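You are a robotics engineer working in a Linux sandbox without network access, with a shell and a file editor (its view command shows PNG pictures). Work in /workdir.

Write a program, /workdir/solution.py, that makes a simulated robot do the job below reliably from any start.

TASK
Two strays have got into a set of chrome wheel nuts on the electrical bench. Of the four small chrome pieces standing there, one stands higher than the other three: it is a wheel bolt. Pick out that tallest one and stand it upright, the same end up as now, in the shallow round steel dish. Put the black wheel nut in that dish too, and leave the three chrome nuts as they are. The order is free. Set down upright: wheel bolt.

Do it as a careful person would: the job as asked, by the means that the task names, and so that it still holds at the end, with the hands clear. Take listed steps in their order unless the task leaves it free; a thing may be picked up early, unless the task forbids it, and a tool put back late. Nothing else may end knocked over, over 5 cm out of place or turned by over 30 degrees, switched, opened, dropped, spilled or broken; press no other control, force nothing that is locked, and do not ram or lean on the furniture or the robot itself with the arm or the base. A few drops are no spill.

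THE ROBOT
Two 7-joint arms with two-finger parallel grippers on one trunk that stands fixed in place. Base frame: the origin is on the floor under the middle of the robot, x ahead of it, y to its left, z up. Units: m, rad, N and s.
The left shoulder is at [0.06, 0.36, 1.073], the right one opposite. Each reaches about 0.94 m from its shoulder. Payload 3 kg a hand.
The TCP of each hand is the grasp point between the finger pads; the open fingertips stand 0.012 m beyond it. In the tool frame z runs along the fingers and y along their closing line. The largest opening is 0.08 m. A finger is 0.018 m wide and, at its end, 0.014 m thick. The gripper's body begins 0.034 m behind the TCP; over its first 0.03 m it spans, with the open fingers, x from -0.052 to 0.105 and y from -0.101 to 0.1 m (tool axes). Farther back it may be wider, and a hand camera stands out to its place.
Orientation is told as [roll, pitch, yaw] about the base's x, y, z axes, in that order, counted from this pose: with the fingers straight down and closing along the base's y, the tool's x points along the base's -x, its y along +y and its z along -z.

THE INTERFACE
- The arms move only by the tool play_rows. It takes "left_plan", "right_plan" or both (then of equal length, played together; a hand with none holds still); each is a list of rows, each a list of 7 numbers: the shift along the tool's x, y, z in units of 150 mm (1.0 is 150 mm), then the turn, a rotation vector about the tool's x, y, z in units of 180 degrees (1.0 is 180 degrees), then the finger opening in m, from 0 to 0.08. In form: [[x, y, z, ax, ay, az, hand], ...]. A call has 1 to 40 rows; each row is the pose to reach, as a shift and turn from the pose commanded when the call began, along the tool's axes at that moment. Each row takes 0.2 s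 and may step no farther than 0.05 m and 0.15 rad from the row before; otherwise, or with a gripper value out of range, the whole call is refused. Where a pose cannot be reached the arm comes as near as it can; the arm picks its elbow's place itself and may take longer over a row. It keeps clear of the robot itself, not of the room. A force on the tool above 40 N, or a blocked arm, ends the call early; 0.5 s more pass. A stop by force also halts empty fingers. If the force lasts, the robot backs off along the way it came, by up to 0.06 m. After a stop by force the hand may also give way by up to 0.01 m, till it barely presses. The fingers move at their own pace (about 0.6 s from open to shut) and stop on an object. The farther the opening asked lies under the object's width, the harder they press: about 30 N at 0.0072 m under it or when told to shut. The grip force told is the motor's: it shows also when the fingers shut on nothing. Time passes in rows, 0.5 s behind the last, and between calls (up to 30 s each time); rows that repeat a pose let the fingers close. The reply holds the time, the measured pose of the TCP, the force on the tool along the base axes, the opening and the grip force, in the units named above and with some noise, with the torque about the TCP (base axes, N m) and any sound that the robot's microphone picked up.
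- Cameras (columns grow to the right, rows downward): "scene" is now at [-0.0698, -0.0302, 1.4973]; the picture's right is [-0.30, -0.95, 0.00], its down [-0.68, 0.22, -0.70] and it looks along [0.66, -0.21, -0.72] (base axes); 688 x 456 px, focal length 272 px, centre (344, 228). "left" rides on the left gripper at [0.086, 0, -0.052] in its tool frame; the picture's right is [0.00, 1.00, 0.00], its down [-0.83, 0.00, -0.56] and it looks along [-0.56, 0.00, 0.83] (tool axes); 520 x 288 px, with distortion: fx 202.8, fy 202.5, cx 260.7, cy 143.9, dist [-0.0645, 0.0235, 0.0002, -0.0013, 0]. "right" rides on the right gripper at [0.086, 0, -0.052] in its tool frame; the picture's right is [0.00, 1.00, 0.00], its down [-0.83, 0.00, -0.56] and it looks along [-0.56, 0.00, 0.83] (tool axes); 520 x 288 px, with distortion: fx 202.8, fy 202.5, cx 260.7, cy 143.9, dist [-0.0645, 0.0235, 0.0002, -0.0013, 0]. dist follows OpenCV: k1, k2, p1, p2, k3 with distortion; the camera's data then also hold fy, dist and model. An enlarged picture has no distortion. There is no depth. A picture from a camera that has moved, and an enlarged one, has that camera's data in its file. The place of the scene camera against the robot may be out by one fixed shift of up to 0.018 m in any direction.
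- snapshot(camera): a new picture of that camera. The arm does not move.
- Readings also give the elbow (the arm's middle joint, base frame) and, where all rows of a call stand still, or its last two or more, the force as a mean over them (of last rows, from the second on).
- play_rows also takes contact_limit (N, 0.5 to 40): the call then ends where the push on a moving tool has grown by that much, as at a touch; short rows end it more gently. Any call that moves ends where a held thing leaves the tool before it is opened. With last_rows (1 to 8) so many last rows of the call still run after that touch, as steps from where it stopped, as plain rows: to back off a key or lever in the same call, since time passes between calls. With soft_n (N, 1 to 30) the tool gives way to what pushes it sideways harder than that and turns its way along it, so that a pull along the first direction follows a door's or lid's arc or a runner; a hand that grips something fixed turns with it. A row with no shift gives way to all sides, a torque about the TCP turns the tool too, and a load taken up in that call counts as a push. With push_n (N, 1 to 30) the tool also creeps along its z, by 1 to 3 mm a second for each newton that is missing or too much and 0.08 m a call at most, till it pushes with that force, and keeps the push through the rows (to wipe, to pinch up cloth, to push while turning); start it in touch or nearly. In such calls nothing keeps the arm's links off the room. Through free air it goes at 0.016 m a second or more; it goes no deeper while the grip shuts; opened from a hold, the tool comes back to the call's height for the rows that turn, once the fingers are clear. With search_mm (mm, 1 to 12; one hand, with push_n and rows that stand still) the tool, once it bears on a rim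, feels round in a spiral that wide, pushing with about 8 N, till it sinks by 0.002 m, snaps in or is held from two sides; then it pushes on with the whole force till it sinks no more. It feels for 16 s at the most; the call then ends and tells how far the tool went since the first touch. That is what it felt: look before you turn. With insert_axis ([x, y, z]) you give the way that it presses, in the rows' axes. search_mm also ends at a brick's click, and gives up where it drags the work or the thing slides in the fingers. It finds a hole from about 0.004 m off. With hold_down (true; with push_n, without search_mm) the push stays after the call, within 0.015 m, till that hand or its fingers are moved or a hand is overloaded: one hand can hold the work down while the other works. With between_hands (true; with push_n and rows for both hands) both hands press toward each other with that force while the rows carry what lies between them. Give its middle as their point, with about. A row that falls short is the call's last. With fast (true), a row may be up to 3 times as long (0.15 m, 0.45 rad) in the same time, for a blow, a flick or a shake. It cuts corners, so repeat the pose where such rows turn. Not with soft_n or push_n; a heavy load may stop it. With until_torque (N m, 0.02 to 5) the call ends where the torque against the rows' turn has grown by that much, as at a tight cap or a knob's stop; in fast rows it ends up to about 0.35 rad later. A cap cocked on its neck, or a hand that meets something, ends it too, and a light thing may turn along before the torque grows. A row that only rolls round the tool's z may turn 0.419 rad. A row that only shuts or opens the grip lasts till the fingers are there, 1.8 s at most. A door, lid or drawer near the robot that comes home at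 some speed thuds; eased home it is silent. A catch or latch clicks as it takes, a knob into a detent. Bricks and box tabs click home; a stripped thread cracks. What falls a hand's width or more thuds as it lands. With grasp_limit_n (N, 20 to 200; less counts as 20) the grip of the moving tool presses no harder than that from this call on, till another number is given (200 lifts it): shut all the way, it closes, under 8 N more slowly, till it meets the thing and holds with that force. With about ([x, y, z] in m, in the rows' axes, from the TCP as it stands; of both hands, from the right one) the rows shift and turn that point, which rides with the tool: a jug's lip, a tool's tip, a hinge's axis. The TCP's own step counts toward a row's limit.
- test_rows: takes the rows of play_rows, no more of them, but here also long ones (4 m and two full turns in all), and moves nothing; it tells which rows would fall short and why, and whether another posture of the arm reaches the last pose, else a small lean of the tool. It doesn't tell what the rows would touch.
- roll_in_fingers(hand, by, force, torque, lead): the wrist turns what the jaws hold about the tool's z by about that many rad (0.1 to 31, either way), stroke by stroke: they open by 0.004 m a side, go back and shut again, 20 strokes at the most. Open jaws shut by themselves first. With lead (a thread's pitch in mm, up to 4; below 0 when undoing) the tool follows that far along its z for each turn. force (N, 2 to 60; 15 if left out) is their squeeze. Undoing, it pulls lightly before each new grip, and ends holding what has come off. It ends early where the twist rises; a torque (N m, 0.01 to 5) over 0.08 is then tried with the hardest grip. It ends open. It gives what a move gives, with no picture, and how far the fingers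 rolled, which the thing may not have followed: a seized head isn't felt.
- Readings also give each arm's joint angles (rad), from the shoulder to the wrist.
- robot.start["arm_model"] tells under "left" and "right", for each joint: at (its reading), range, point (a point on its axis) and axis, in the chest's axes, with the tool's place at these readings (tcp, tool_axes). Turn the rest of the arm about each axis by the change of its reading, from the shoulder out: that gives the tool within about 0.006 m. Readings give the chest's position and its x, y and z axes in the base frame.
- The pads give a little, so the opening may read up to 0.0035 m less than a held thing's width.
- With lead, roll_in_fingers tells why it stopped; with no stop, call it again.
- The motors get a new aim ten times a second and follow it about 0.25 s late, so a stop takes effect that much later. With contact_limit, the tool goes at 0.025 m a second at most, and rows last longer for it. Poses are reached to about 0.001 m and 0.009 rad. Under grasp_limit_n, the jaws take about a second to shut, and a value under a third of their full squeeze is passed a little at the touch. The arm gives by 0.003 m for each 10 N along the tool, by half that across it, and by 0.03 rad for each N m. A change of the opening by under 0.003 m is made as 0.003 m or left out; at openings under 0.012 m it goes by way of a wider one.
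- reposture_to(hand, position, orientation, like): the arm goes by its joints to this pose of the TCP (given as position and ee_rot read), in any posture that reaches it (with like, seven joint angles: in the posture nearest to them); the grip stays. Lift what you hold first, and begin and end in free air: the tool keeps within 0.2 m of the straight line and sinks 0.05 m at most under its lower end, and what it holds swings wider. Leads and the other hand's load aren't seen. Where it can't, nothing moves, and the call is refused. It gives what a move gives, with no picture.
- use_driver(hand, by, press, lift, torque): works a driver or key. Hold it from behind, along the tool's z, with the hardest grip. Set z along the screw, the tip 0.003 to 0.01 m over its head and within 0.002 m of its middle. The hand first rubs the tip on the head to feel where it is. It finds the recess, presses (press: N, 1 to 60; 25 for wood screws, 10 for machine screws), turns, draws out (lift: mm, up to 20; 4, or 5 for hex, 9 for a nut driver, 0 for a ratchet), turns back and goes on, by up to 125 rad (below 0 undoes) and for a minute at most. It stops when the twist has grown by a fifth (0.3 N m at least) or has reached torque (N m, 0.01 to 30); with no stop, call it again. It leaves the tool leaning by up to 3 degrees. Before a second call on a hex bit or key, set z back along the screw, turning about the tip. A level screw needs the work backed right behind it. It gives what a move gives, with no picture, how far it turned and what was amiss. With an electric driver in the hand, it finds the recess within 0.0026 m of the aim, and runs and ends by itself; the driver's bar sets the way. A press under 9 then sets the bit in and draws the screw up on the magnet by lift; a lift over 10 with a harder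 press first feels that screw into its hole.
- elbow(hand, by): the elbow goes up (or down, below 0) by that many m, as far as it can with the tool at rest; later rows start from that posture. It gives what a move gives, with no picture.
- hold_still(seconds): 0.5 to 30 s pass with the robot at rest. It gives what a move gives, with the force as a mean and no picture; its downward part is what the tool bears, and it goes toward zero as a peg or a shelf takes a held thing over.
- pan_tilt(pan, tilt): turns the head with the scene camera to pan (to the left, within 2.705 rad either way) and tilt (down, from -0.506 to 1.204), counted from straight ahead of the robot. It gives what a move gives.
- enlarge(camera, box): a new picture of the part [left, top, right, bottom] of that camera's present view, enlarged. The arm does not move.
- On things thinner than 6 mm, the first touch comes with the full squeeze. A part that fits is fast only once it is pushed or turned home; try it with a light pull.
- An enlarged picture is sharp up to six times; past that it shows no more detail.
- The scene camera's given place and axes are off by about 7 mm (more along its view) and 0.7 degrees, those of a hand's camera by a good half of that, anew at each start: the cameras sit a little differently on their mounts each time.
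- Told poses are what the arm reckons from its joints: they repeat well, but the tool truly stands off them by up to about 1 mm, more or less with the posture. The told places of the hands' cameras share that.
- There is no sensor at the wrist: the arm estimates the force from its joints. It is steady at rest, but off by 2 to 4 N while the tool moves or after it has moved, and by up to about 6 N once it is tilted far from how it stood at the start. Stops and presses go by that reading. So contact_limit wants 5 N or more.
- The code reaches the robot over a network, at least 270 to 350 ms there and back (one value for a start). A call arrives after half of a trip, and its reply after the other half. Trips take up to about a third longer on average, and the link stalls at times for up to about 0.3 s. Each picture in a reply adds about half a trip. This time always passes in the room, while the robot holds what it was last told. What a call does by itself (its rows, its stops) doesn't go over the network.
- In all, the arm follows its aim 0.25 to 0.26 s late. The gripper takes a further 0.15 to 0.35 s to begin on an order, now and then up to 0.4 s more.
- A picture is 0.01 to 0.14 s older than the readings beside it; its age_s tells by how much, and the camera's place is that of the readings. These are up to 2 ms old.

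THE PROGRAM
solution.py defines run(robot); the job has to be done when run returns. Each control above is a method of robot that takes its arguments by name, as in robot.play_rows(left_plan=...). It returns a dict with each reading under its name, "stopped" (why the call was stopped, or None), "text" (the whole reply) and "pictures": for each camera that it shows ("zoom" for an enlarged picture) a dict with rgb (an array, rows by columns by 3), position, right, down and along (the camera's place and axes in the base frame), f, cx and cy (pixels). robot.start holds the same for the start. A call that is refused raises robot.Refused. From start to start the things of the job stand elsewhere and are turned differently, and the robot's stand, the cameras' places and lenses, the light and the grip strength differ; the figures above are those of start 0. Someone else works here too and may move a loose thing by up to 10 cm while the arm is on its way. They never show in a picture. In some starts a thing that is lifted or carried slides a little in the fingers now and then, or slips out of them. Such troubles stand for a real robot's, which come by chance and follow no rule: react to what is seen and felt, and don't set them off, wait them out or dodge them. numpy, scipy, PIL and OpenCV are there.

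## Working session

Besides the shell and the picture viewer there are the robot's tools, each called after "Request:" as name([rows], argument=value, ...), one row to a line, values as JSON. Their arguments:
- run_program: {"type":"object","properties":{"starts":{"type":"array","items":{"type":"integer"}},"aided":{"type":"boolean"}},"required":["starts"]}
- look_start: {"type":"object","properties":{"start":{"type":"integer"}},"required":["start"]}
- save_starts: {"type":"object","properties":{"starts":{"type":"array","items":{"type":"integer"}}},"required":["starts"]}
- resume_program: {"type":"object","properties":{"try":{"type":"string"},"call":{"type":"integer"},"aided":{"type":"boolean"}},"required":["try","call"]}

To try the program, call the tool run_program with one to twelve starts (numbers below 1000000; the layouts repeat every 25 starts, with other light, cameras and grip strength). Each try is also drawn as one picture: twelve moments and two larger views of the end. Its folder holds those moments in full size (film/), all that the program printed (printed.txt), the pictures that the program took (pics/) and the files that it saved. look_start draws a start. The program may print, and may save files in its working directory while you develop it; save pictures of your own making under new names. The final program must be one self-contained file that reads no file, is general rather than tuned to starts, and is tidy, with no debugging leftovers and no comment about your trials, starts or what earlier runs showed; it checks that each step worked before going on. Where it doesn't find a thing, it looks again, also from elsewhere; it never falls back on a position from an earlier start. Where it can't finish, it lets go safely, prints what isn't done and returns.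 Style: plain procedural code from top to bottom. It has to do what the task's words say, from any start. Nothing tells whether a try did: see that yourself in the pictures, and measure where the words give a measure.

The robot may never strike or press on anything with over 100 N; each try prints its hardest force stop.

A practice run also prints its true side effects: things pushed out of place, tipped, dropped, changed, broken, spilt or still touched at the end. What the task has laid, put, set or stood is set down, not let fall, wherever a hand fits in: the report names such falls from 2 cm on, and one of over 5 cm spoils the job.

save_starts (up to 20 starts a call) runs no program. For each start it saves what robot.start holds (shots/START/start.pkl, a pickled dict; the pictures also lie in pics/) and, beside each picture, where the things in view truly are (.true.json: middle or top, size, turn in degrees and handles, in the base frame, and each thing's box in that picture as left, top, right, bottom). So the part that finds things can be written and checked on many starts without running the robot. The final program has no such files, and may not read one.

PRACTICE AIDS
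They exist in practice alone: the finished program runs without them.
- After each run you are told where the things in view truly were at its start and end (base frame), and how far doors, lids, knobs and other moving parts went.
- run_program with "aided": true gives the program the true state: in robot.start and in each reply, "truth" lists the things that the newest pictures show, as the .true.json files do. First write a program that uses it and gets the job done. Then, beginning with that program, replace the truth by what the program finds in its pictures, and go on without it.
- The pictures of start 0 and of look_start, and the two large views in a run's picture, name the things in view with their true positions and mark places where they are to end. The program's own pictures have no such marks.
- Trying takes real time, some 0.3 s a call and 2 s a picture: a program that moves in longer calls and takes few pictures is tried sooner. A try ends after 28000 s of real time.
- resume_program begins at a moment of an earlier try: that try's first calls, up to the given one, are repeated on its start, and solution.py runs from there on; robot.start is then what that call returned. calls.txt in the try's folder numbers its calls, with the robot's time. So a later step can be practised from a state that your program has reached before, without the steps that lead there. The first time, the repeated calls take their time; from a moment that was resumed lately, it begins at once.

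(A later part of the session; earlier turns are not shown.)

View /workdir/view/sc0.png

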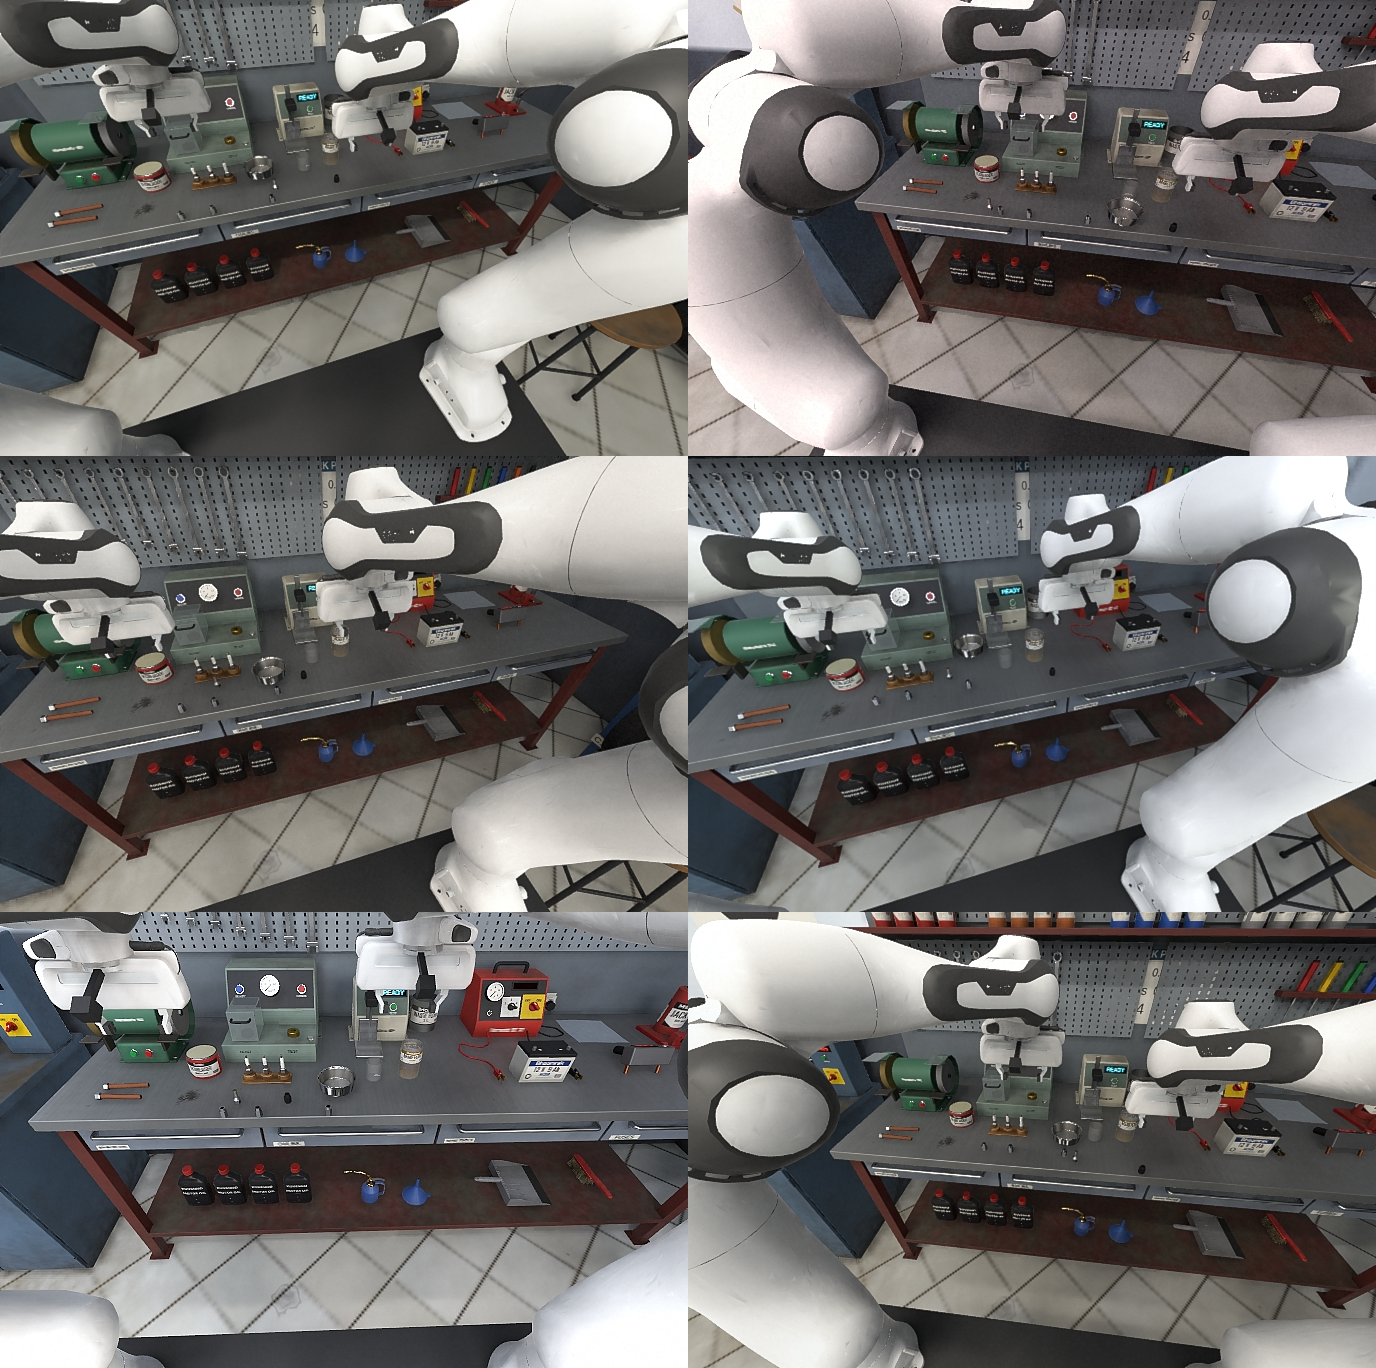

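View /workdir/view/sc1.png

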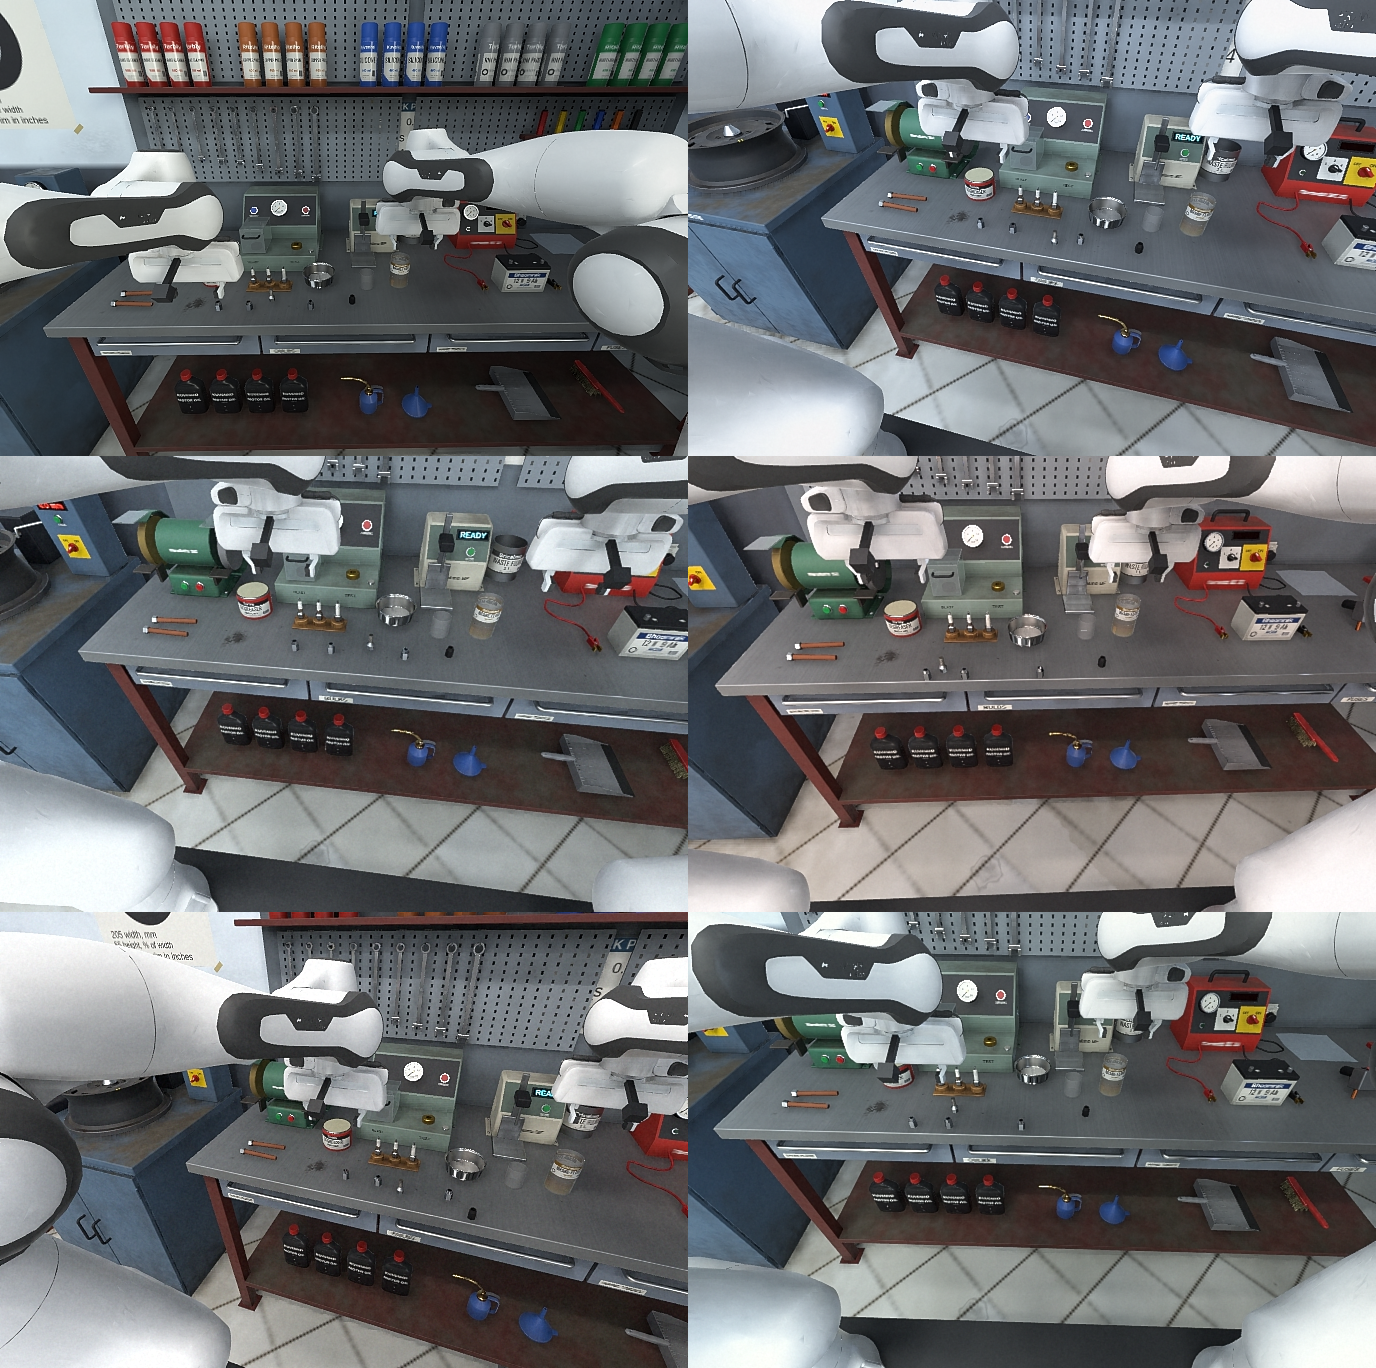

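```bash
cd /workdir; python3 -c "
from PIL import Image
W=Image.new('RGB',(520*3,288*4))
for i,s in enumerate(range(0,12)):
    W.paste(Image.open(f'shots/{s}/pics/000_left.png').rotate(180),((i%3)*520,(i//3)*288))
W.save(f'view/l.png')
"
```

```text
(no output)
```

View /workdir/view/l.png

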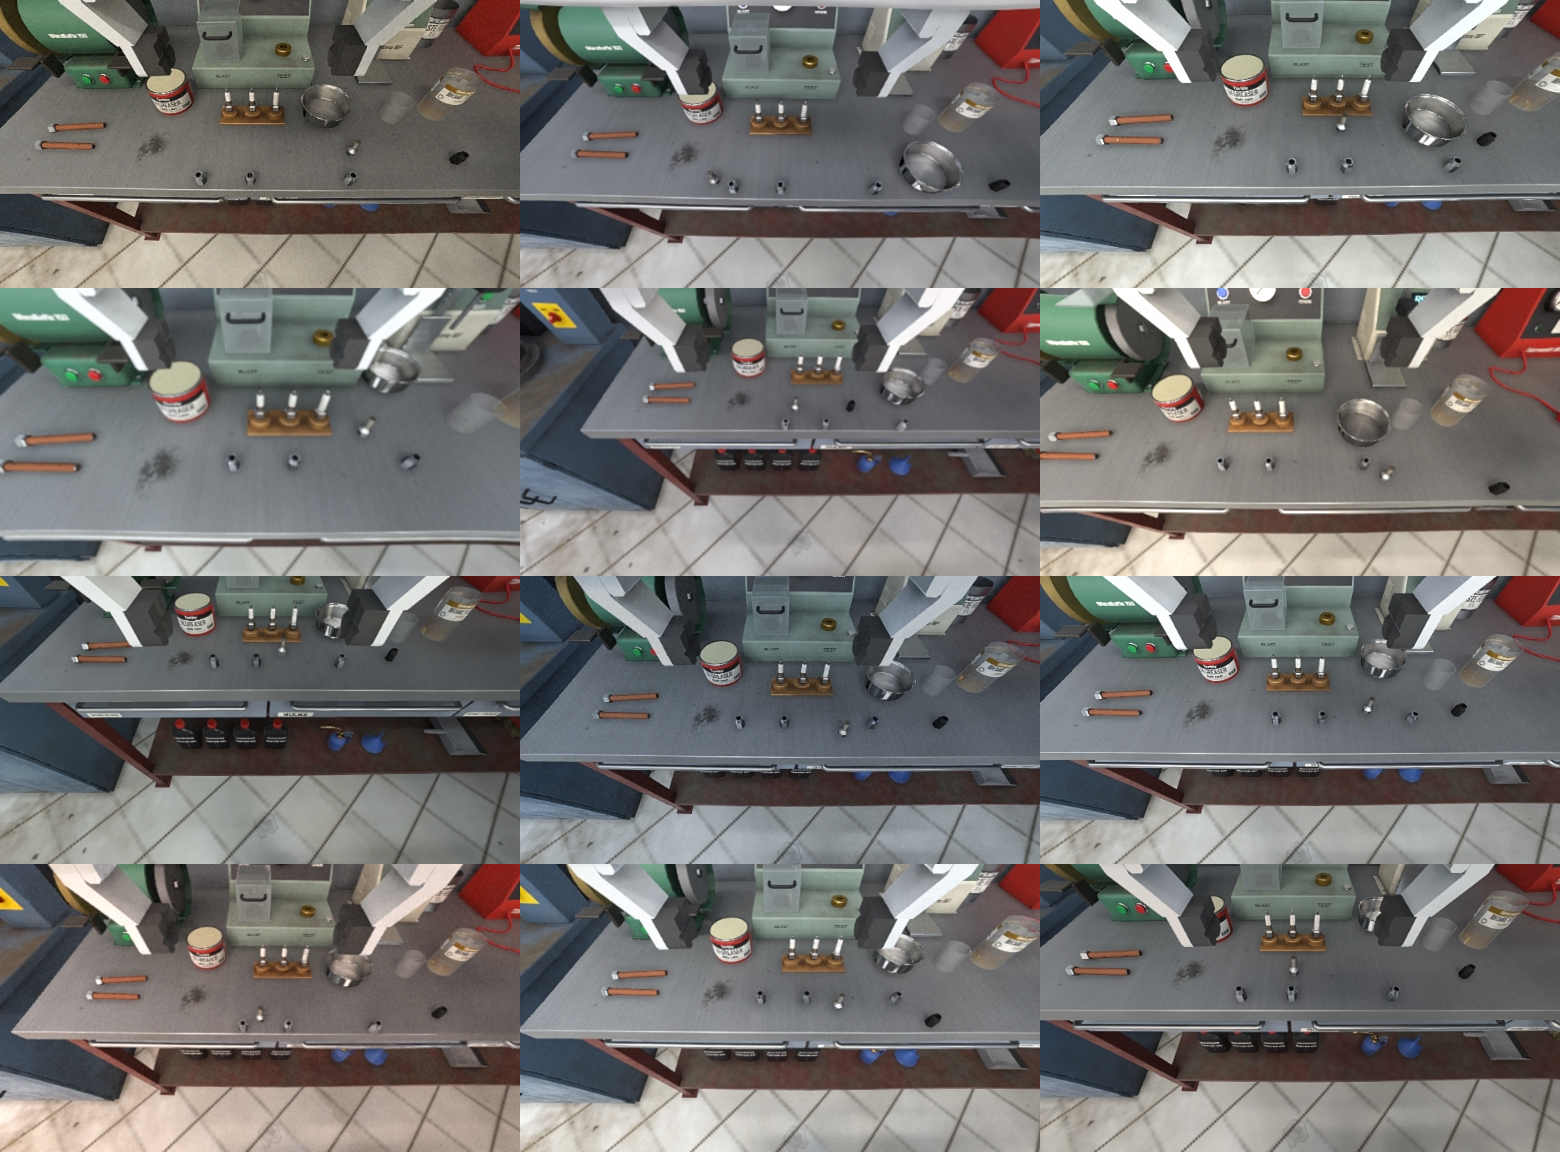

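```bash
cd /workdir; mkdir -p dev; cat > dev/lib0.py <<'E'
import numpy as np, cv2, pickle
from scipy.spatial.transform import Rotation as Rot
DOWN=np.diag([-1.,1.,-1.])
def pose(r,h):
    return np.array(r[h+'_position'],float), Rot.from_euler('xyz',r[h+'_ee_rot']).as_matrix()@DOWN
def frame(head,lean,flip=False):
    R=Rot.from_euler('z',head).as_matrix()@Rot.from_euler('y',-lean).as_matrix()@DOWN
    return R@np.diag([-1.,-1.,1.]) if flip else R
def rows_to(r,h,p,R,gap,step=0.04,turn=0.13):
    p0,R0=pose(r,h)
    d=R0.T@(np.array(p)-p0); w=Rot.from_matrix(R0.T@R).as_rotvec()
    n=int(max(1,np.ceil(np.linalg.norm(d)/step),np.ceil(np.linalg.norm(w)/turn)))
    return [list(d*k/n/0.15)+list(w*k/n/np.pi)+[gap] for k in range(1,n+1)]
def go(robot,r,h,p,R,gap=0.08,**k):
    r=robot.play_rows(**{h+'_plan':rows_to(r,h,p,R,gap)},**k)
    q,Q=pose(r,h)
    print('go',h,np.round(p,3),'err',np.round(q-p,4),np.round(Rot.from_matrix(Q@R.T).as_rotvec(),3),r['stopped'],r[h+'_joint angles'],list(r.get('pictures',{})))
    return r
def proj(c,P):
    d=np.array(P)-c['position']
    return np.array([c['cx']+c['f']*(d@c['right'])/(d@c['along']),c['cy']+c['f']*(d@c['down'])/(d@c['along'])])
def zoom(robot,name,c,P,w,h):
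    u=proj(c,P)
    H,W=c['rgb'].shape[:2]
    x=int(np.clip(u[0]-w/2,0,W-w)); y=int(np.clip(u[1]-h/2,0,H-h))
    z=robot.enlarge(camera=name,box=[x,y,x+w,y+h])
    p=z['pictures']['zoom']
    print('zoom',name,[x,y,x+w,y+h],p['rgb'].shape,p['f'],p['cx'],p['cy'],z.get('clock'),list(z.keys()))
    return z
E
cat dev/lib0.py > solution.py; cat >> solution.py <<'E'
def run(robot):
    r=robot.start
    T={t['name']:t.get('centre') for t in r['truth']} if isinstance(r['truth'],list) else None
    print(r['truth'] if T is None else T)
    sc=r['pictures']['scene']
    z=zoom(robot,'scene',sc,[0.78,0.03,0.87],240,120)
    print(z['text'])
    zoom(robot,'scene',sc,T['steel parts dish'],114,76)
    zoom(robot,'scene',sc,np.array(r['right_position'])+[0,0,0.04],114,76)
    zoom(robot,'left',r['pictures']['left'],T['wheel bolt'],86,48)
    zoom(robot,'left',r['pictures']['left'],T['wheel bolt'],260,144)
    zoom(robot,'left',r['pictures']['left'],T['wheel bolt'],520,288)
    for lean in [0,20,30,35,40,45]:
      for flip in [False]:
        p=np.array([0.892,0.025,0.91]); head=np.arctan2(p[1]-0.36,p[0]-0.06)
        t=robot.test_rows(left_plan=[rows_to(r,'left',p,frame(head,np.radians(lean),flip),0.08)[-1]])
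        print(lean,flip,t)
    r=go(robot,r,'left',[0.778,-0.02,0.98],frame(-0.4,0.3))
    print(r['text'])
    c=r['pictures']['left']
    zoom(robot,'left',c,T['wheel bolt'],86,86)
    zoom(robot,'left',c,[0.711,0,0.875],86,86)
    zoom(robot,'left',c,T['steel parts dish'],170,170)
    r=go(robot,r,'left',[0.55,0.1,1.1],frame(0,0),0.03)
    r=go(robot,r,'left',[0.55,0.1,1.1],frame(-np.pi/2,0),0.03)
    zoom(robot,'scene',r['pictures']['scene'] if 'scene' in r['pictures'] else sc,[0.55,0.1,1.15],114,114)
    r=go(robot,r,'left',[0.55,0.1,1.1],frame(-np.pi,0),0.03)
    zoom(robot,'scene',r['pictures']['scene'] if 'scene' in r['pictures'] else sc,[0.55,0.1,1.15],114,114)
E
```

```text
(no output)
```

Request:
run_program(starts=[0], aided=true)

```text
start 0: the program crashed; ended at 9 s after 13 calls; force stops 0; side effects: none; picture: runs/002_start0/film.png
truly, at the start (base frame, m): wheel bolt middle [0.778, -0.02, 0.884], turned 172.0 degrees; top dish top [0.892, 0.025, 0.874], turned -1.0 degrees; black wheel nut middle [0.759, -0.252, 0.875], turned 100.0 degrees; chrome wheel nut middle [0.711, 0.2, 0.875], turned 0.0 degrees; chrome wheel nut middle [0.711, 0.3, 0.875], turned 0.0 degrees; chrome wheel nut middle [0.711, 0.0, 0.875], turned 0.0 degrees; sooty spark plug middle [0.89, 0.2, 0.907], turned 0.0 degrees; new spark plug middle [0.89, 0.145, 0.907], turned 0.0 degrees; sooty spark plug middle [0.89, 0.255, 0.907], turned 0.0 degrees; spark plug stand middle [0.89, 0.2, 0.871], turned -90.0 degrees; steel parts dish middle [0.892, 0.025, 0.885], turned -1.0 degrees
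truly, at the end (base frame, m): wheel bolt middle [0.778, -0.02, 0.884], turned 172.0 degrees; top dish top [0.892, 0.025, 0.874], turned -1.0 degrees; black wheel nut middle [0.759, -0.252, 0.875], turned 100.0 degrees; chrome wheel nut middle [0.711, 0.0, 0.875], turned 0.0 degrees; steel parts dish middle [0.892, 0.025, 0.885], turned -1.0 degrees; sample cup middle [0.89, -0.15, 0.89], turned 0.0 degrees; new spark plug middle [0.89, 0.145, 0.907], turned 0.0 degrees; chrome wheel nut middle [0.711, 0.2, 0.875], turned 0.0 degrees; sooty spark plug middle [0.89, 0.2, 0.907], turned 0.0 degrees; bulbs drawer middle [0.881, -0.07, 0.741], slid to 0.0 (shut 0.0, open 0.374); spark plug stand middle [0.89, 0.2, 0.871], turned -90.0 degrees; brake fluid sample jar middle [0.91, -0.27, 0.915], turned -90.0 degrees; sooty spark plug middle [0.89, 0.255, 0.907], turned 0.0 degrees; fluid tester probe middle [1.08, -0.15, 1.042], slid to 0.0 (shut 0.0, open 0.07); chrome wheel nut middle [0.711, 0.3, 0.875], turned 0.0 degrees; blast guard middle [1.059, 0.28, 0.997], turned to -0.0 degrees (shut 0.0, open 100.0)
truly, parts that move: bulbs drawer slides from 0 (shut) to 374 (open) mm: 0 at the start, 0 to 0 on the way, 0 at the end; fluid tester probe slides from 0 (shut) to 70 (open) mm: 0 at the start, 0 to 0 on the way, 0 at the end; blast guard turns from 0 (shut) to 100 (open) degrees: -0 at the start, -0 to -0 on the way, -0 at the end
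': [0.86, 0.89]}, {'name': 'chrome wheel nut', 'centre': [0.711, 0.2, 0.875], 'size': [0.022, 0.019, 0.03], 'yaw': 0.0, 'tilt': 0, 'foot_top_z': [0.86, 0.89]}, {'name': 'chrome wheel nut', 'centre': [0.711, 0.3, 0.875], 'size': [0.022, 0.019, 0.03], 'yaw': 0.0, 'tilt': 0, 'foot_top_z': [0.86, 0.89]}, {'name': 'chrome wheel nut', 'centre': [0.711, 0.0, 0.875], 'size': [0.022, 0.019, 0.03], 'yaw': 0.0, 'tilt': 0, 'foot_top_z': [0.86, 0.89]}, {'name': 'sooty spark plug', 'centre': [0.89, 0.2, 0.907], 'size': [0.023, 0.02, 0.082], 'yaw': 0.0, 'tilt': 0, 'foot_top_z': [0.866, 0.948]}, {'name': 'new spark plug', 'centre': [0.89, 0.145, 0.907], 'size': [0.023, 0.02, 0.082], 'yaw': 0.0, 'tilt': 0, 'foot_top_z': [0.866, 0.948]}, {'name': 'sooty spark plug', 'centre': [0.89, 0.255, 0.907], 'size': [0.023, 0.02, 0.082], 'yaw': 0.0, 'tilt': 0, 'foot_top_z': [0.866, 0.948]}, {'name': 'spark plug stand', 'centre': [0.89, 0.2, 0.871], 'size': [0.16, 0.06, 0.022], 'yaw': -90.0, 'tilt': 0, 'foot_top_z': [0.86, 0.882]}, {'name': 'steel parts dish', 'centre': [0.892, 0.025, 0.885], 'size': [0.12, 0.117, 0.05], 'yaw': -1.0, 'tilt': 0, 'foot_top_z': [0.86, 0.91]}], 'pictures': {}}
go left [ 0.778 -0.02   0.98 ] err [0.0005 0.0014 0.    ] [-0.004  0.004  0.001] None [0.387, 0.801, 0.15, 1.197, -0.168, 0.855, 0.169] []
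clock: 8.5
left_position: [0.7785, -0.0186, 0.98]
left_ee_rot: [-0.005, -0.298, -0.398]
left_wrist_force: [-0.5, 0.6, 1.3]
left_wrist_torque: [-0.07, -0.1, -0.15]
left_finger_gap: 0.0801
left_finger_force: 0.0
left_joint angles: [0.387, 0.801, 0.15, 1.197, -0.168, 0.855, 0.169]
left_elbow: [0.3179, 0.2409, 1.234]
right_position: [0.5234, -0.2827, 1.1387]
right_ee_rot: [0.0, 0.0, 0.0]
right_wrist_force: [0.0, -0.9, 0.0]
right_wrist_torque: [0.06, -0.06, -0.1]
right_finger_gap: 0.0801
right_finger_force: 0.1
right_joint angles: [0.079, -0.278, 0.079, 2.197, 0.023, 1.222, 0.147]
right_elbow: [0.0521, -0.3542, 1.399]
left joints allow a turn about the tool's z of: [4.014, -2.094]
chest position: [0.0, 0.0001, 1.0729]
chest axes: [[1.0, 0.0, 0.0], [0.0, 1.0, 0.0], [0.0, 0.0, 1.0]]
head pan, tilt: [-0.311, 0.798]
Traceback (most recent call last):
  File "solution.py", line 49, in run
    c=r['pictures']['left']
      ~~~~~~~~~~~~~^^^^^^^^
KeyError: 'left'
```

```bash
cd /workdir; ls runs/002_start0 runs/002_start0/pics; cut -c1-900 runs/002_start0/printed.txt | grep -v "^left_\|^right_" | head -40; cat runs/002_start0/calls.txt | cut -c1-200
```

```text
runs/002_start0:
calls.txt
film
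film.png
pics
printed.txt
solution.py

runs/002_start0/pics:
000_left.json
000_left.png
000_right.json
000_right.png
000_scene.json
000_scene.png
001_zoom.json
001_zoom.png
002_zoom.json
002_zoom.png
003_zoom.json
003_zoom.png
004_zoom.json
004_zoom.png
005_zoom.json
005_zoom.png
006_zoom.json
006_zoom.png
{'wheel bolt': [0.778, -0.02, 0.884], 'top dish': None, 'black wheel nut': [0.759, -0.252, 0.875], 'chrome wheel nut': [0.711, 0.0, 0.875], 'sooty spark plug': [0.89, 0.255, 0.907], 'new spark plug': [0.89, 0.145, 0.907], 'spark plug stand': [0.89, 0.2, 0.871], 'steel parts dish': [0.892, 0.025, 0.885]}
zoom scene [137, 133, 377, 253] (456, 688, 3) 780.7 593.4 328.3 None ['stopped', 'text', '2.87 times; it has an f, cx and cy of its own', 'truth', 'pictures']
2.87 times; it has an f, cx and cy of its own
zoom scene [198, 134, 312, 210] (456, 688, 3) 1634.0 878.0 564.0 None ['stopped', 'text', '6.00 times; it has an f, cx and cy of its own', 'truth', 'pictures']
zoom scene [310, 94, 424, 170] (456, 688, 3) 1634.0 206.0 804.0 None ['stopped', 'text', '6.00 times; it has an f, cx and cy of its own', 'truth', 'pictures']
zoom left [122, 114, 208, 162] (289, 520, 3) 1181.0 827.9 179.7 None ['stopped', 'text', '5.82 times; it has an f, cx and cy of its own', 'truth', 'pictures']
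zoom left [35, 66, 295, 210] (289, 520, 3) 389.6 452.4 156.4 None ['stopped', 'text', '1.92 times; it has an f, cx and cy of its own', 'truth', 'pictures']
zoom left [0, 0, 520, 288] (289, 520, 3) 194.6 259.2 144.4 None ['stopped', 'text', '0.96 times; it has an f, cx and cy of its own', 'truth', 'pictures']
0 False {'stopped': None, 'text': 'left hand would fall short: row 1 (row 1: the arm is stretched; short by 0.144 m and 0.122 rad; no clear posture reaches the last pose from here)', 'left hand would fall short': 'row 1 (row 1: the arm is stretched; short by 0.144 m and 0.122 rad; no clear posture reaches the last pose from here)', 'truth': [{'name': 'wheel bolt', 'centre': [0.778, -0.02, 0.884], 'size': [0.02, 0.017, 0.048], 'yaw': 172.0, 'tilt': 0, 'foot_top_z': [0.86, 0.908]}, {'name': 'top dish', 'top': [0.892, 0.025, 0.874], 'size': [0.074, 0.074], 'yaw': -1.0}, {'name': 'black wheel nut', 'centre': [0.759, -0.252, 0.875], 'size': [0.022, 0.019, 0.03], 'yaw': 100.0, 'tilt': 0, 'foot_top_z': [0.86, 0.89]}, {'name': 'chrome wheel nut', 'centre': [0.711, 0.2, 0.875], 'size': [0.022, 0.019, 0.03], 'yaw': 0.0, 'tilt': 0, 'foot_top_z': [0.86, 0.89]}, {'name': 'chrome wheel nut', 'centre':
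20 False {'stopped': None, 'text': 'left hand would fall short: row 1 (row 1: the arm is stretched; short by 0.042 m and 0.052 rad; no clear posture reaches the last pose from here)', 'left hand would fall short': 'row 1 (row 1: the arm is stretched; short by 0.042 m and 0.052 rad; no clear posture reaches the last pose from here)', 'truth': [{'name': 'wheel bolt', 'centre': [0.778, -0.02, 0.884], 'size': [0.02, 0.017, 0.048], 'yaw': 172.0, 'tilt': 0, 'foot_top_z': [0.86, 0.908]}, {'name': 'top dish', 'top': [0.892, 0.025, 0.874], 'size': [0.074, 0.074], 'yaw': -1.0}, {'name': 'black wheel nut', 'centre': [0.759, -0.252, 0.875], 'size': [0.022, 0.019, 0.03], 'yaw': 100.0, 'tilt': 0, 'foot_top_z': [0.86, 0.89]}, {'name': 'chrome wheel nut', 'centre': [0.711, 0.2, 0.875], 'size': [0.022, 0.019, 0.03], 'yaw': 0.0, 'tilt': 0, 'foot_top_z': [0.86, 0.89]}, {'name': 'chrome wheel nut', 'centre'
30 False {'stopped': None, 'text': 'every row is in reach', 'every row is in reach': '', 'truth': [{'name': 'wheel bolt', 'centre': [0.778, -0.02, 0.884], 'size': [0.02, 0.017, 0.048], 'yaw': 172.0, 'tilt': 0, 'foot_top_z': [0.86, 0.908]}, {'name': 'top dish', 'top': [0.892, 0.025, 0.874], 'size': [0.074, 0.074], 'yaw': -1.0}, {'name': 'black wheel nut', 'centre': [0.759, -0.252, 0.875], 'size': [0.022, 0.019, 0.03], 'yaw': 100.0, 'tilt': 0, 'foot_top_z': [0.86, 0.89]}, {'name': 'chrome wheel nut', 'centre': [0.711, 0.2, 0.875], 'size': [0.022, 0.019, 0.03], 'yaw': 0.0, 'tilt': 0, 'foot_top_z': [0.86, 0.89]}, {'name': 'chrome wheel nut', 'centre': [0.711, 0.3, 0.875], 'size': [0.022, 0.019, 0.03], 'yaw': 0.0, 'tilt': 0, 'foot_top_z': [0.86, 0.89]}, {'name': 'chrome wheel nut', 'centre': [0.711, 0.0, 0.875], 'size': [0.022, 0.019, 0.03], 'yaw': 0.0, 'tilt': 0, 'foot_top_z': [0.86, 0.89]},
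35 False {'stopped': None, 'text': 'every row is in reach', 'every row is in reach': '', 'truth': [{'name': 'wheel bolt', 'centre': [0.778, -0.02, 0.884], 'size': [0.02, 0.017, 0.048], 'yaw': 172.0, 'tilt': 0, 'foot_top_z': [0.86, 0.908]}, {'name': 'top dish', 'top': [0.892, 0.025, 0.874], 'size': [0.074, 0.074], 'yaw': -1.0}, {'name': 'black wheel nut', 'centre': [0.759, -0.252, 0.875], 'size': [0.022, 0.019, 0.03], 'yaw': 100.0, 'tilt': 0, 'foot_top_z': [0.86, 0.89]}, {'name': 'chrome wheel nut', 'centre': [0.711, 0.2, 0.875], 'size': [0.022, 0.019, 0.03], 'yaw': 0.0, 'tilt': 0, 'foot_top_z': [0.86, 0.89]}, {'name': 'chrome wheel nut', 'centre': [0.711, 0.3, 0.875], 'size': [0.022, 0.019, 0.03], 'yaw': 0.0, 'tilt': 0, 'foot_top_z': [0.86, 0.89]}, {'name': 'chrome wheel nut', 'centre': [0.711, 0.0, 0.875], 'size': [0.022, 0.019, 0.03], 'yaw': 0.0, 'tilt': 0, 'foot_top_z': [0.86, 0.89]},
40 False {'stopped': None, 'text': 'every row is in reach', 'every row is in reach': '', 'truth': [{'name': 'wheel bolt', 'centre': [0.778, -0.02, 0.884], 'size': [0.02, 0.017, 0.048], 'yaw': 172.0, 'tilt': 0, 'foot_top_z': [0.86, 0.908]}, {'name': 'top dish', 'top': [0.892, 0.025, 0.874], 'size': [0.074, 0.074], 'yaw': -1.0}, {'name': 'black wheel nut', 'centre': [0.759, -0.252, 0.875], 'size': [0.022, 0.019, 0.03], 'yaw': 100.0, 'tilt': 0, 'foot_top_z': [0.86, 0.89]}, {'name': 'chrome wheel nut', 'centre': [0.711, 0.2, 0.875], 'size': [0.022, 0.019, 0.03], 'yaw': 0.0, 'tilt': 0, 'foot_top_z': [0.86, 0.89]}, {'name': 'chrome wheel nut', 'centre': [0.711, 0.3, 0.875], 'size': [0.022, 0.019, 0.03], 'yaw': 0.0, 'tilt': 0, 'foot_top_z': [0.86, 0.89]}, {'name': 'chrome wheel nut', 'centre': [0.711, 0.0, 0.875], 'size': [0.022, 0.019, 0.03], 'yaw': 0.0, 'tilt': 0, 'foot_top_z': [0.86, 0.89]},
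45 False {'stopped': None, 'text': 'every row is in reach', 'every row is in reach': '', 'truth': [{'name': 'wheel bolt', 'centre': [0.778, -0.02, 0.884], 'size': [0.02, 0.017, 0.048], 'yaw': 172.0, 'tilt': 0, 'foot_top_z': [0.86, 0.908]}, {'name': 'top dish', 'top': [0.892, 0.025, 0.874], 'size': [0.074, 0.074], 'yaw': -1.0}, {'name': 'black wheel nut', 'centre': [0.759, -0.252, 0.875], 'size': [0.022, 0.019, 0.03], 'yaw': 100.0, 'tilt': 0, 'foot_top_z': [0.86, 0.89]}, {'name': 'chrome wheel nut', 'centre': [0.711, 0.2, 0.875], 'size': [0.022, 0.019, 0.03], 'yaw': 0.0, 'tilt': 0, 'foot_top_z': [0.86, 0.89]}, {'name': 'chrome wheel nut', 'centre': [0.711, 0.3, 0.875], 'size': [0.022, 0.019, 0.03], 'yaw': 0.0, 'tilt': 0, 'foot_top_z': [0.86, 0.89]}, {'name': 'chrome wheel nut', 'centre': [0.711, 0.0, 0.875], 'size': [0.022, 0.019, 0.03], 'yaw': 0.0, 'tilt': 0, 'foot_top_z': [0.86, 0.89]},
go left [ 0.778 -0.02   0.98 ] err [0.0005 0.0014 0.    ] [-0.004  0.004  0.001] None [0.387, 0.801, 0.15, 1.197, -0.168, 0.855, 0.169] []
clock: 8.5
left joints allow a turn about the tool's z of: [4.014, -2.094]
chest position: [0.0, 0.0001, 1.0729]
chest axes: [[1.0, 0.0, 0.0], [0.0, 1.0, 0.0], [0.0, 0.0, 1.0]]
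head pan, tilt: [-0.311, 0.798]
Traceback (most recent call last):
  File "solution.py", line 49, in run
    c=r['pictures']['left']
      ~~~~~~~~~~~~~^^^^^^^^
KeyError: 'left'
1 0.2 s enlarge
2 0.8 s enlarge
3 1.5 s enlarge
4 2.0 s enlarge
5 2.5 s enlarge
6 3.0 s enlarge
7 3.4 s test_rows
8 3.8 s test_rows
9 4.1 s test_rows
10 4.4 s test_rows
11 4.8 s test_rows
12 5.1 s test_rows
13 8.5 s play_rows
```

```bash
cd /workdir; cat dev/lib0.py > solution.py; cat >> solution.py <<'E'
def snap(robot,h):
    return robot.snapshot(camera=h)['pictures'][h]
def run(robot):
    r=robot.start
    T={t['name']:t.get('centre') for t in r['truth']}
    sc=r['pictures']['scene']
    r=go(robot,r,'left',[0.778,-0.02,0.98],frame(-0.4,0.3))
    c=snap(robot,'left')
    zoom(robot,'left',c,T['wheel bolt'],86,48)
    zoom(robot,'left',c,[0.711,0,0.875],86,48)
    zoom(robot,'left',c,T['steel parts dish'],260,144)
    r=go(robot,r,'right',[0.74,-0.252,0.98],frame(0.0,0.2))
    c=snap(robot,'right')
    zoom(robot,'right',c,T['black wheel nut'],86,48)
    r=go(robot,r,'right',[0.5,-0.35,1.15],frame(0.0,0.))
    r=go(robot,r,'left',[0.45,0.1,1.25],frame(0,0),0.03)
    zoom(robot,'scene',sc,[0.45,0.1,1.30],150,100)
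    r=go(robot,r,'left',[0.45,0.1,1.25],frame(-np.pi/2,0),0.03)
    zoom(robot,'scene',sc,[0.45,0.1,1.30],150,100)
    r=go(robot,r,'left',[0.45,0.1,1.25],frame(-np.pi,0),0.03)
    zoom(robot,'scene',sc,[0.45,0.1,1.30],150,100)
    print(r['text'])
    c=snap(robot,'left')
    r=go(robot,r,'left',[0.80,0.05,1.05],frame(-0.4,0.6,True),0.03)
    c=snap(robot,'left')
    r=go(robot,r,'left',[0.88,0.03,0.97],frame(-0.4,0.6,True),0.03)
    c=snap(robot,'left')
    zoom(robot,'left',c,T['steel parts dish'],260,144)
    zoom(robot,'scene',sc,T['steel parts dish'],114,76)
    print(r['text'])
E
```

```text
(no output)
```

Request:
run_program(starts=[0], aided=true)

```text
start 0: the program ran to its end; ended at 29 s after 22 calls; force stops 0; side effects: none; picture: runs/003_start0/film.png
truly, at the start (base frame, m): wheel bolt middle [0.778, -0.02, 0.884], turned 172.0 degrees; top dish top [0.892, 0.025, 0.874], turned -1.0 degrees; black wheel nut middle [0.759, -0.252, 0.875], turned 100.0 degrees; chrome wheel nut middle [0.711, 0.2, 0.875], turned 0.0 degrees; chrome wheel nut middle [0.711, 0.3, 0.875], turned 0.0 degrees; chrome wheel nut middle [0.711, 0.0, 0.875], turned 0.0 degrees; sooty spark plug middle [0.89, 0.2, 0.907], turned 0.0 degrees; new spark plug middle [0.89, 0.145, 0.907], turned 0.0 degrees; sooty spark plug middle [0.89, 0.255, 0.907], turned 0.0 degrees; spark plug stand middle [0.89, 0.2, 0.871], turned -90.0 degrees; steel parts dish middle [0.892, 0.025, 0.885], turned -1.0 degrees
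truly, at the end (base frame, m): wheel bolt middle [0.778, -0.02, 0.884], turned 172.0 degrees; top dish top [0.892, 0.025, 0.874], turned -1.0 degrees; black wheel nut middle [0.759, -0.252, 0.875], turned 100.0 degrees; steel parts dish middle [0.892, 0.025, 0.885], turned -1.0 degrees; new spark plug middle [0.89, 0.145, 0.907], turned 0.0 degrees; sooty spark plug middle [0.89, 0.2, 0.907], turned 0.0 degrees; chrome wheel nut middle [0.711, 0.0, 0.875], turned 0.0 degrees; spark plug stand middle [0.89, 0.2, 0.871], turned -90.0 degrees; sample cup middle [0.89, -0.15, 0.89], turned 0.0 degrees; sooty spark plug middle [0.89, 0.255, 0.907], turned 0.0 degrees; bulbs drawer middle [0.881, -0.07, 0.741], slid to 0.0 (shut 0.0, open 0.374); chrome wheel nut middle [0.711, 0.2, 0.875], turned 0.0 degrees; fluid tester probe middle [1.08, -0.15, 1.042], slid to 0.0 (shut 0.0, open 0.07); brake fluid sample jar middle [0.91, -0.27, 0.915], turned -90.0 degrees; blast guard middle [1.059, 0.28, 0.997], turned to -0.0 degrees (shut 0.0, open 100.0); degreaser dab can middle [0.94, 0.41, 0.897], turned -90.0 degrees
truly, parts that move: bulbs drawer slides from 0 (shut) to 374 (open) mm: 0 at the start, 0 to 0 on the way, 0 at the end; fluid tester probe slides from 0 (shut) to 70 (open) mm: 0 at the start, 0 to 0 on the way, 0 at the end; blast guard turns from 0 (shut) to 100 (open) degrees: -0 at the start, -0 to -0 on the way, -0 at the end; plug spark key slides from 0 (shut) to 4 (open) mm: -0 at the start, -0 to -0 on the way, -0 at the end
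0.0002 0.0002] [ 0.     0.009 -0.002] None [0.71, -0.276, -0.105, 1.909, -0.024, 1.515, -2.534] []
zoom scene [101, 66, 251, 166] (456, 688, 3) 1241.9 1110.1 738.7 None ['stopped', 'text', '4.56 times; it has an f, cx and cy of its own', 'truth', 'pictures']
clock: 21.5
left_position: [0.4501, 0.1002, 1.2502]
left_ee_rot: [0.0, -0.009, 3.14]
left_wrist_force: [1.2, 1.8, 0.6]
left_wrist_torque: [-0.28, 0.01, -0.1]
left_finger_gap: 0.0304
left_finger_force: 0.1
left_joint angles: [0.71, -0.276, -0.105, 1.909, -0.024, 1.515, -2.534]
left_elbow: [0.06, 0.371, 1.399]
right_position: [0.5001, -0.3507, 1.149]
right_ee_rot: [0.003, -0.007, 0.004]
right_wrist_force: [-0.7, 1.7, 0.6]
right_wrist_torque: [-0.12, -0.07, 0.03]
right_finger_gap: 0.0801
right_finger_force: 0.1
right_joint angles: [0.002, -0.377, 0.016, 2.267, 0.01, 1.246, 0.01]
right_elbow: [0.0201, -0.3589, 1.3972]
left joints allow a turn about the tool's z of: [1.222, -4.712]
chest position: [0.0, 0.0001, 1.0729]
chest axes: [[1.0, 0.0, 0.0], [0.0, 1.0, 0.0], [0.0, 0.0, 1.0]]
head pan, tilt: [-0.311, 0.798]
go left [0.8  0.05 1.05] err [0.0014 0.0004 0.0013] [-0.002  0.001  0.001] None [0.496, 0.574, -0.119, 1.525, 0.131, 0.447, -3.225] []
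go left [0.88 0.03 0.97] err [-0.0001 -0.0005  0.0006] [-0.002  0.001  0.001] None [0.429, 1.0, -0.079, 0.997, 0.12, 0.55, -3.217] []
zoom left [130, 105, 390, 249] (289, 520, 3) 391.7 260.5 77.6 None ['stopped', 'text', '1.93 times; it has an f, cx and cy of its own', 'truth', 'pictures']
zoom scene [198, 134, 312, 210] (456, 688, 3) 1634.0 878.0 564.0 None ['stopped', 'text', '6.00 times; it has an f, cx and cy of its own', 'truth', 'pictures']
clock: 27.8
left_position: [0.8799, 0.0295, 0.9706]
left_ee_rot: [0.002, 0.6, 2.744]
left_wrist_force: [-0.7, -0.3, -0.1]
left_wrist_torque: [-0.17, -0.36, -0.25]
left_finger_gap: 0.0304
left_finger_force: 0.1
left_joint angles: [0.429, 1.0, -0.079, 0.997, 0.12, 0.55, -3.217]
left_elbow: [0.3449, 0.2368, 1.1751]
right_position: [0.5003, -0.3507, 1.149]
right_ee_rot: [0.003, -0.007, 0.004]
right_wrist_force: [-1.1, 1.3, -0.3]
right_wrist_torque: [-0.15, -0.11, -0.1]
right_finger_gap: 0.0801
right_finger_force: 0.0
right_joint angles: [0.002, -0.377, 0.016, 2.267, 0.01, 1.246, 0.01]
right_elbow: [0.0201, -0.3589, 1.3972]
left joints allow a turn about the tool's z of: [0.524, -5.585]
chest position: [0.0002, 0.0001, 1.0729]
chest axes: [[1.0, 0.0, -0.0002], [0.0, 1.0, 0.0], [0.0002, 0.0, 1.0]]
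head pan, tilt: [-0.311, 0.798]
```

```bash
cd /workdir; cat > dev/mont.py <<'E'
import sys
from PIL import Image, ImageDraw
out=sys.argv[1]; cols=int(sys.argv[2]); fs=sys.argv[3:]
ims=[]
for f in fs:
    rot=f.endswith('@'); f=f.rstrip('@')
    im=Image.open(f).convert('RGB')
    if rot: im=im.rotate(180)
    ImageDraw.Draw(im).text((3,3),'/'.join(f.split('/')[-3::2]),fill=(255,255,0)); ims.append(im)
w=max(i.width for i in ims); rows=[ims[i:i+cols] for i in range(0,len(ims),cols)]
W=Image.new('RGB',(w*cols,sum(max(i.height for i in r) for r in rows)));y=0
for r in rows:
    for k,i in enumerate(r): W.paste(i,(k*w,y))
    y+=max(i.height for i in r)
W.save(out)
E
p=runs/002_start0/pics; python3 dev/mont.py view/a.png 2 $p/001_zoom.png $p/002_zoom.png $p/003_zoom.png $p/004_zoom.png@ $p/005_zoom.png@ $p/006_zoom.png@
```

```text
(no output)
```

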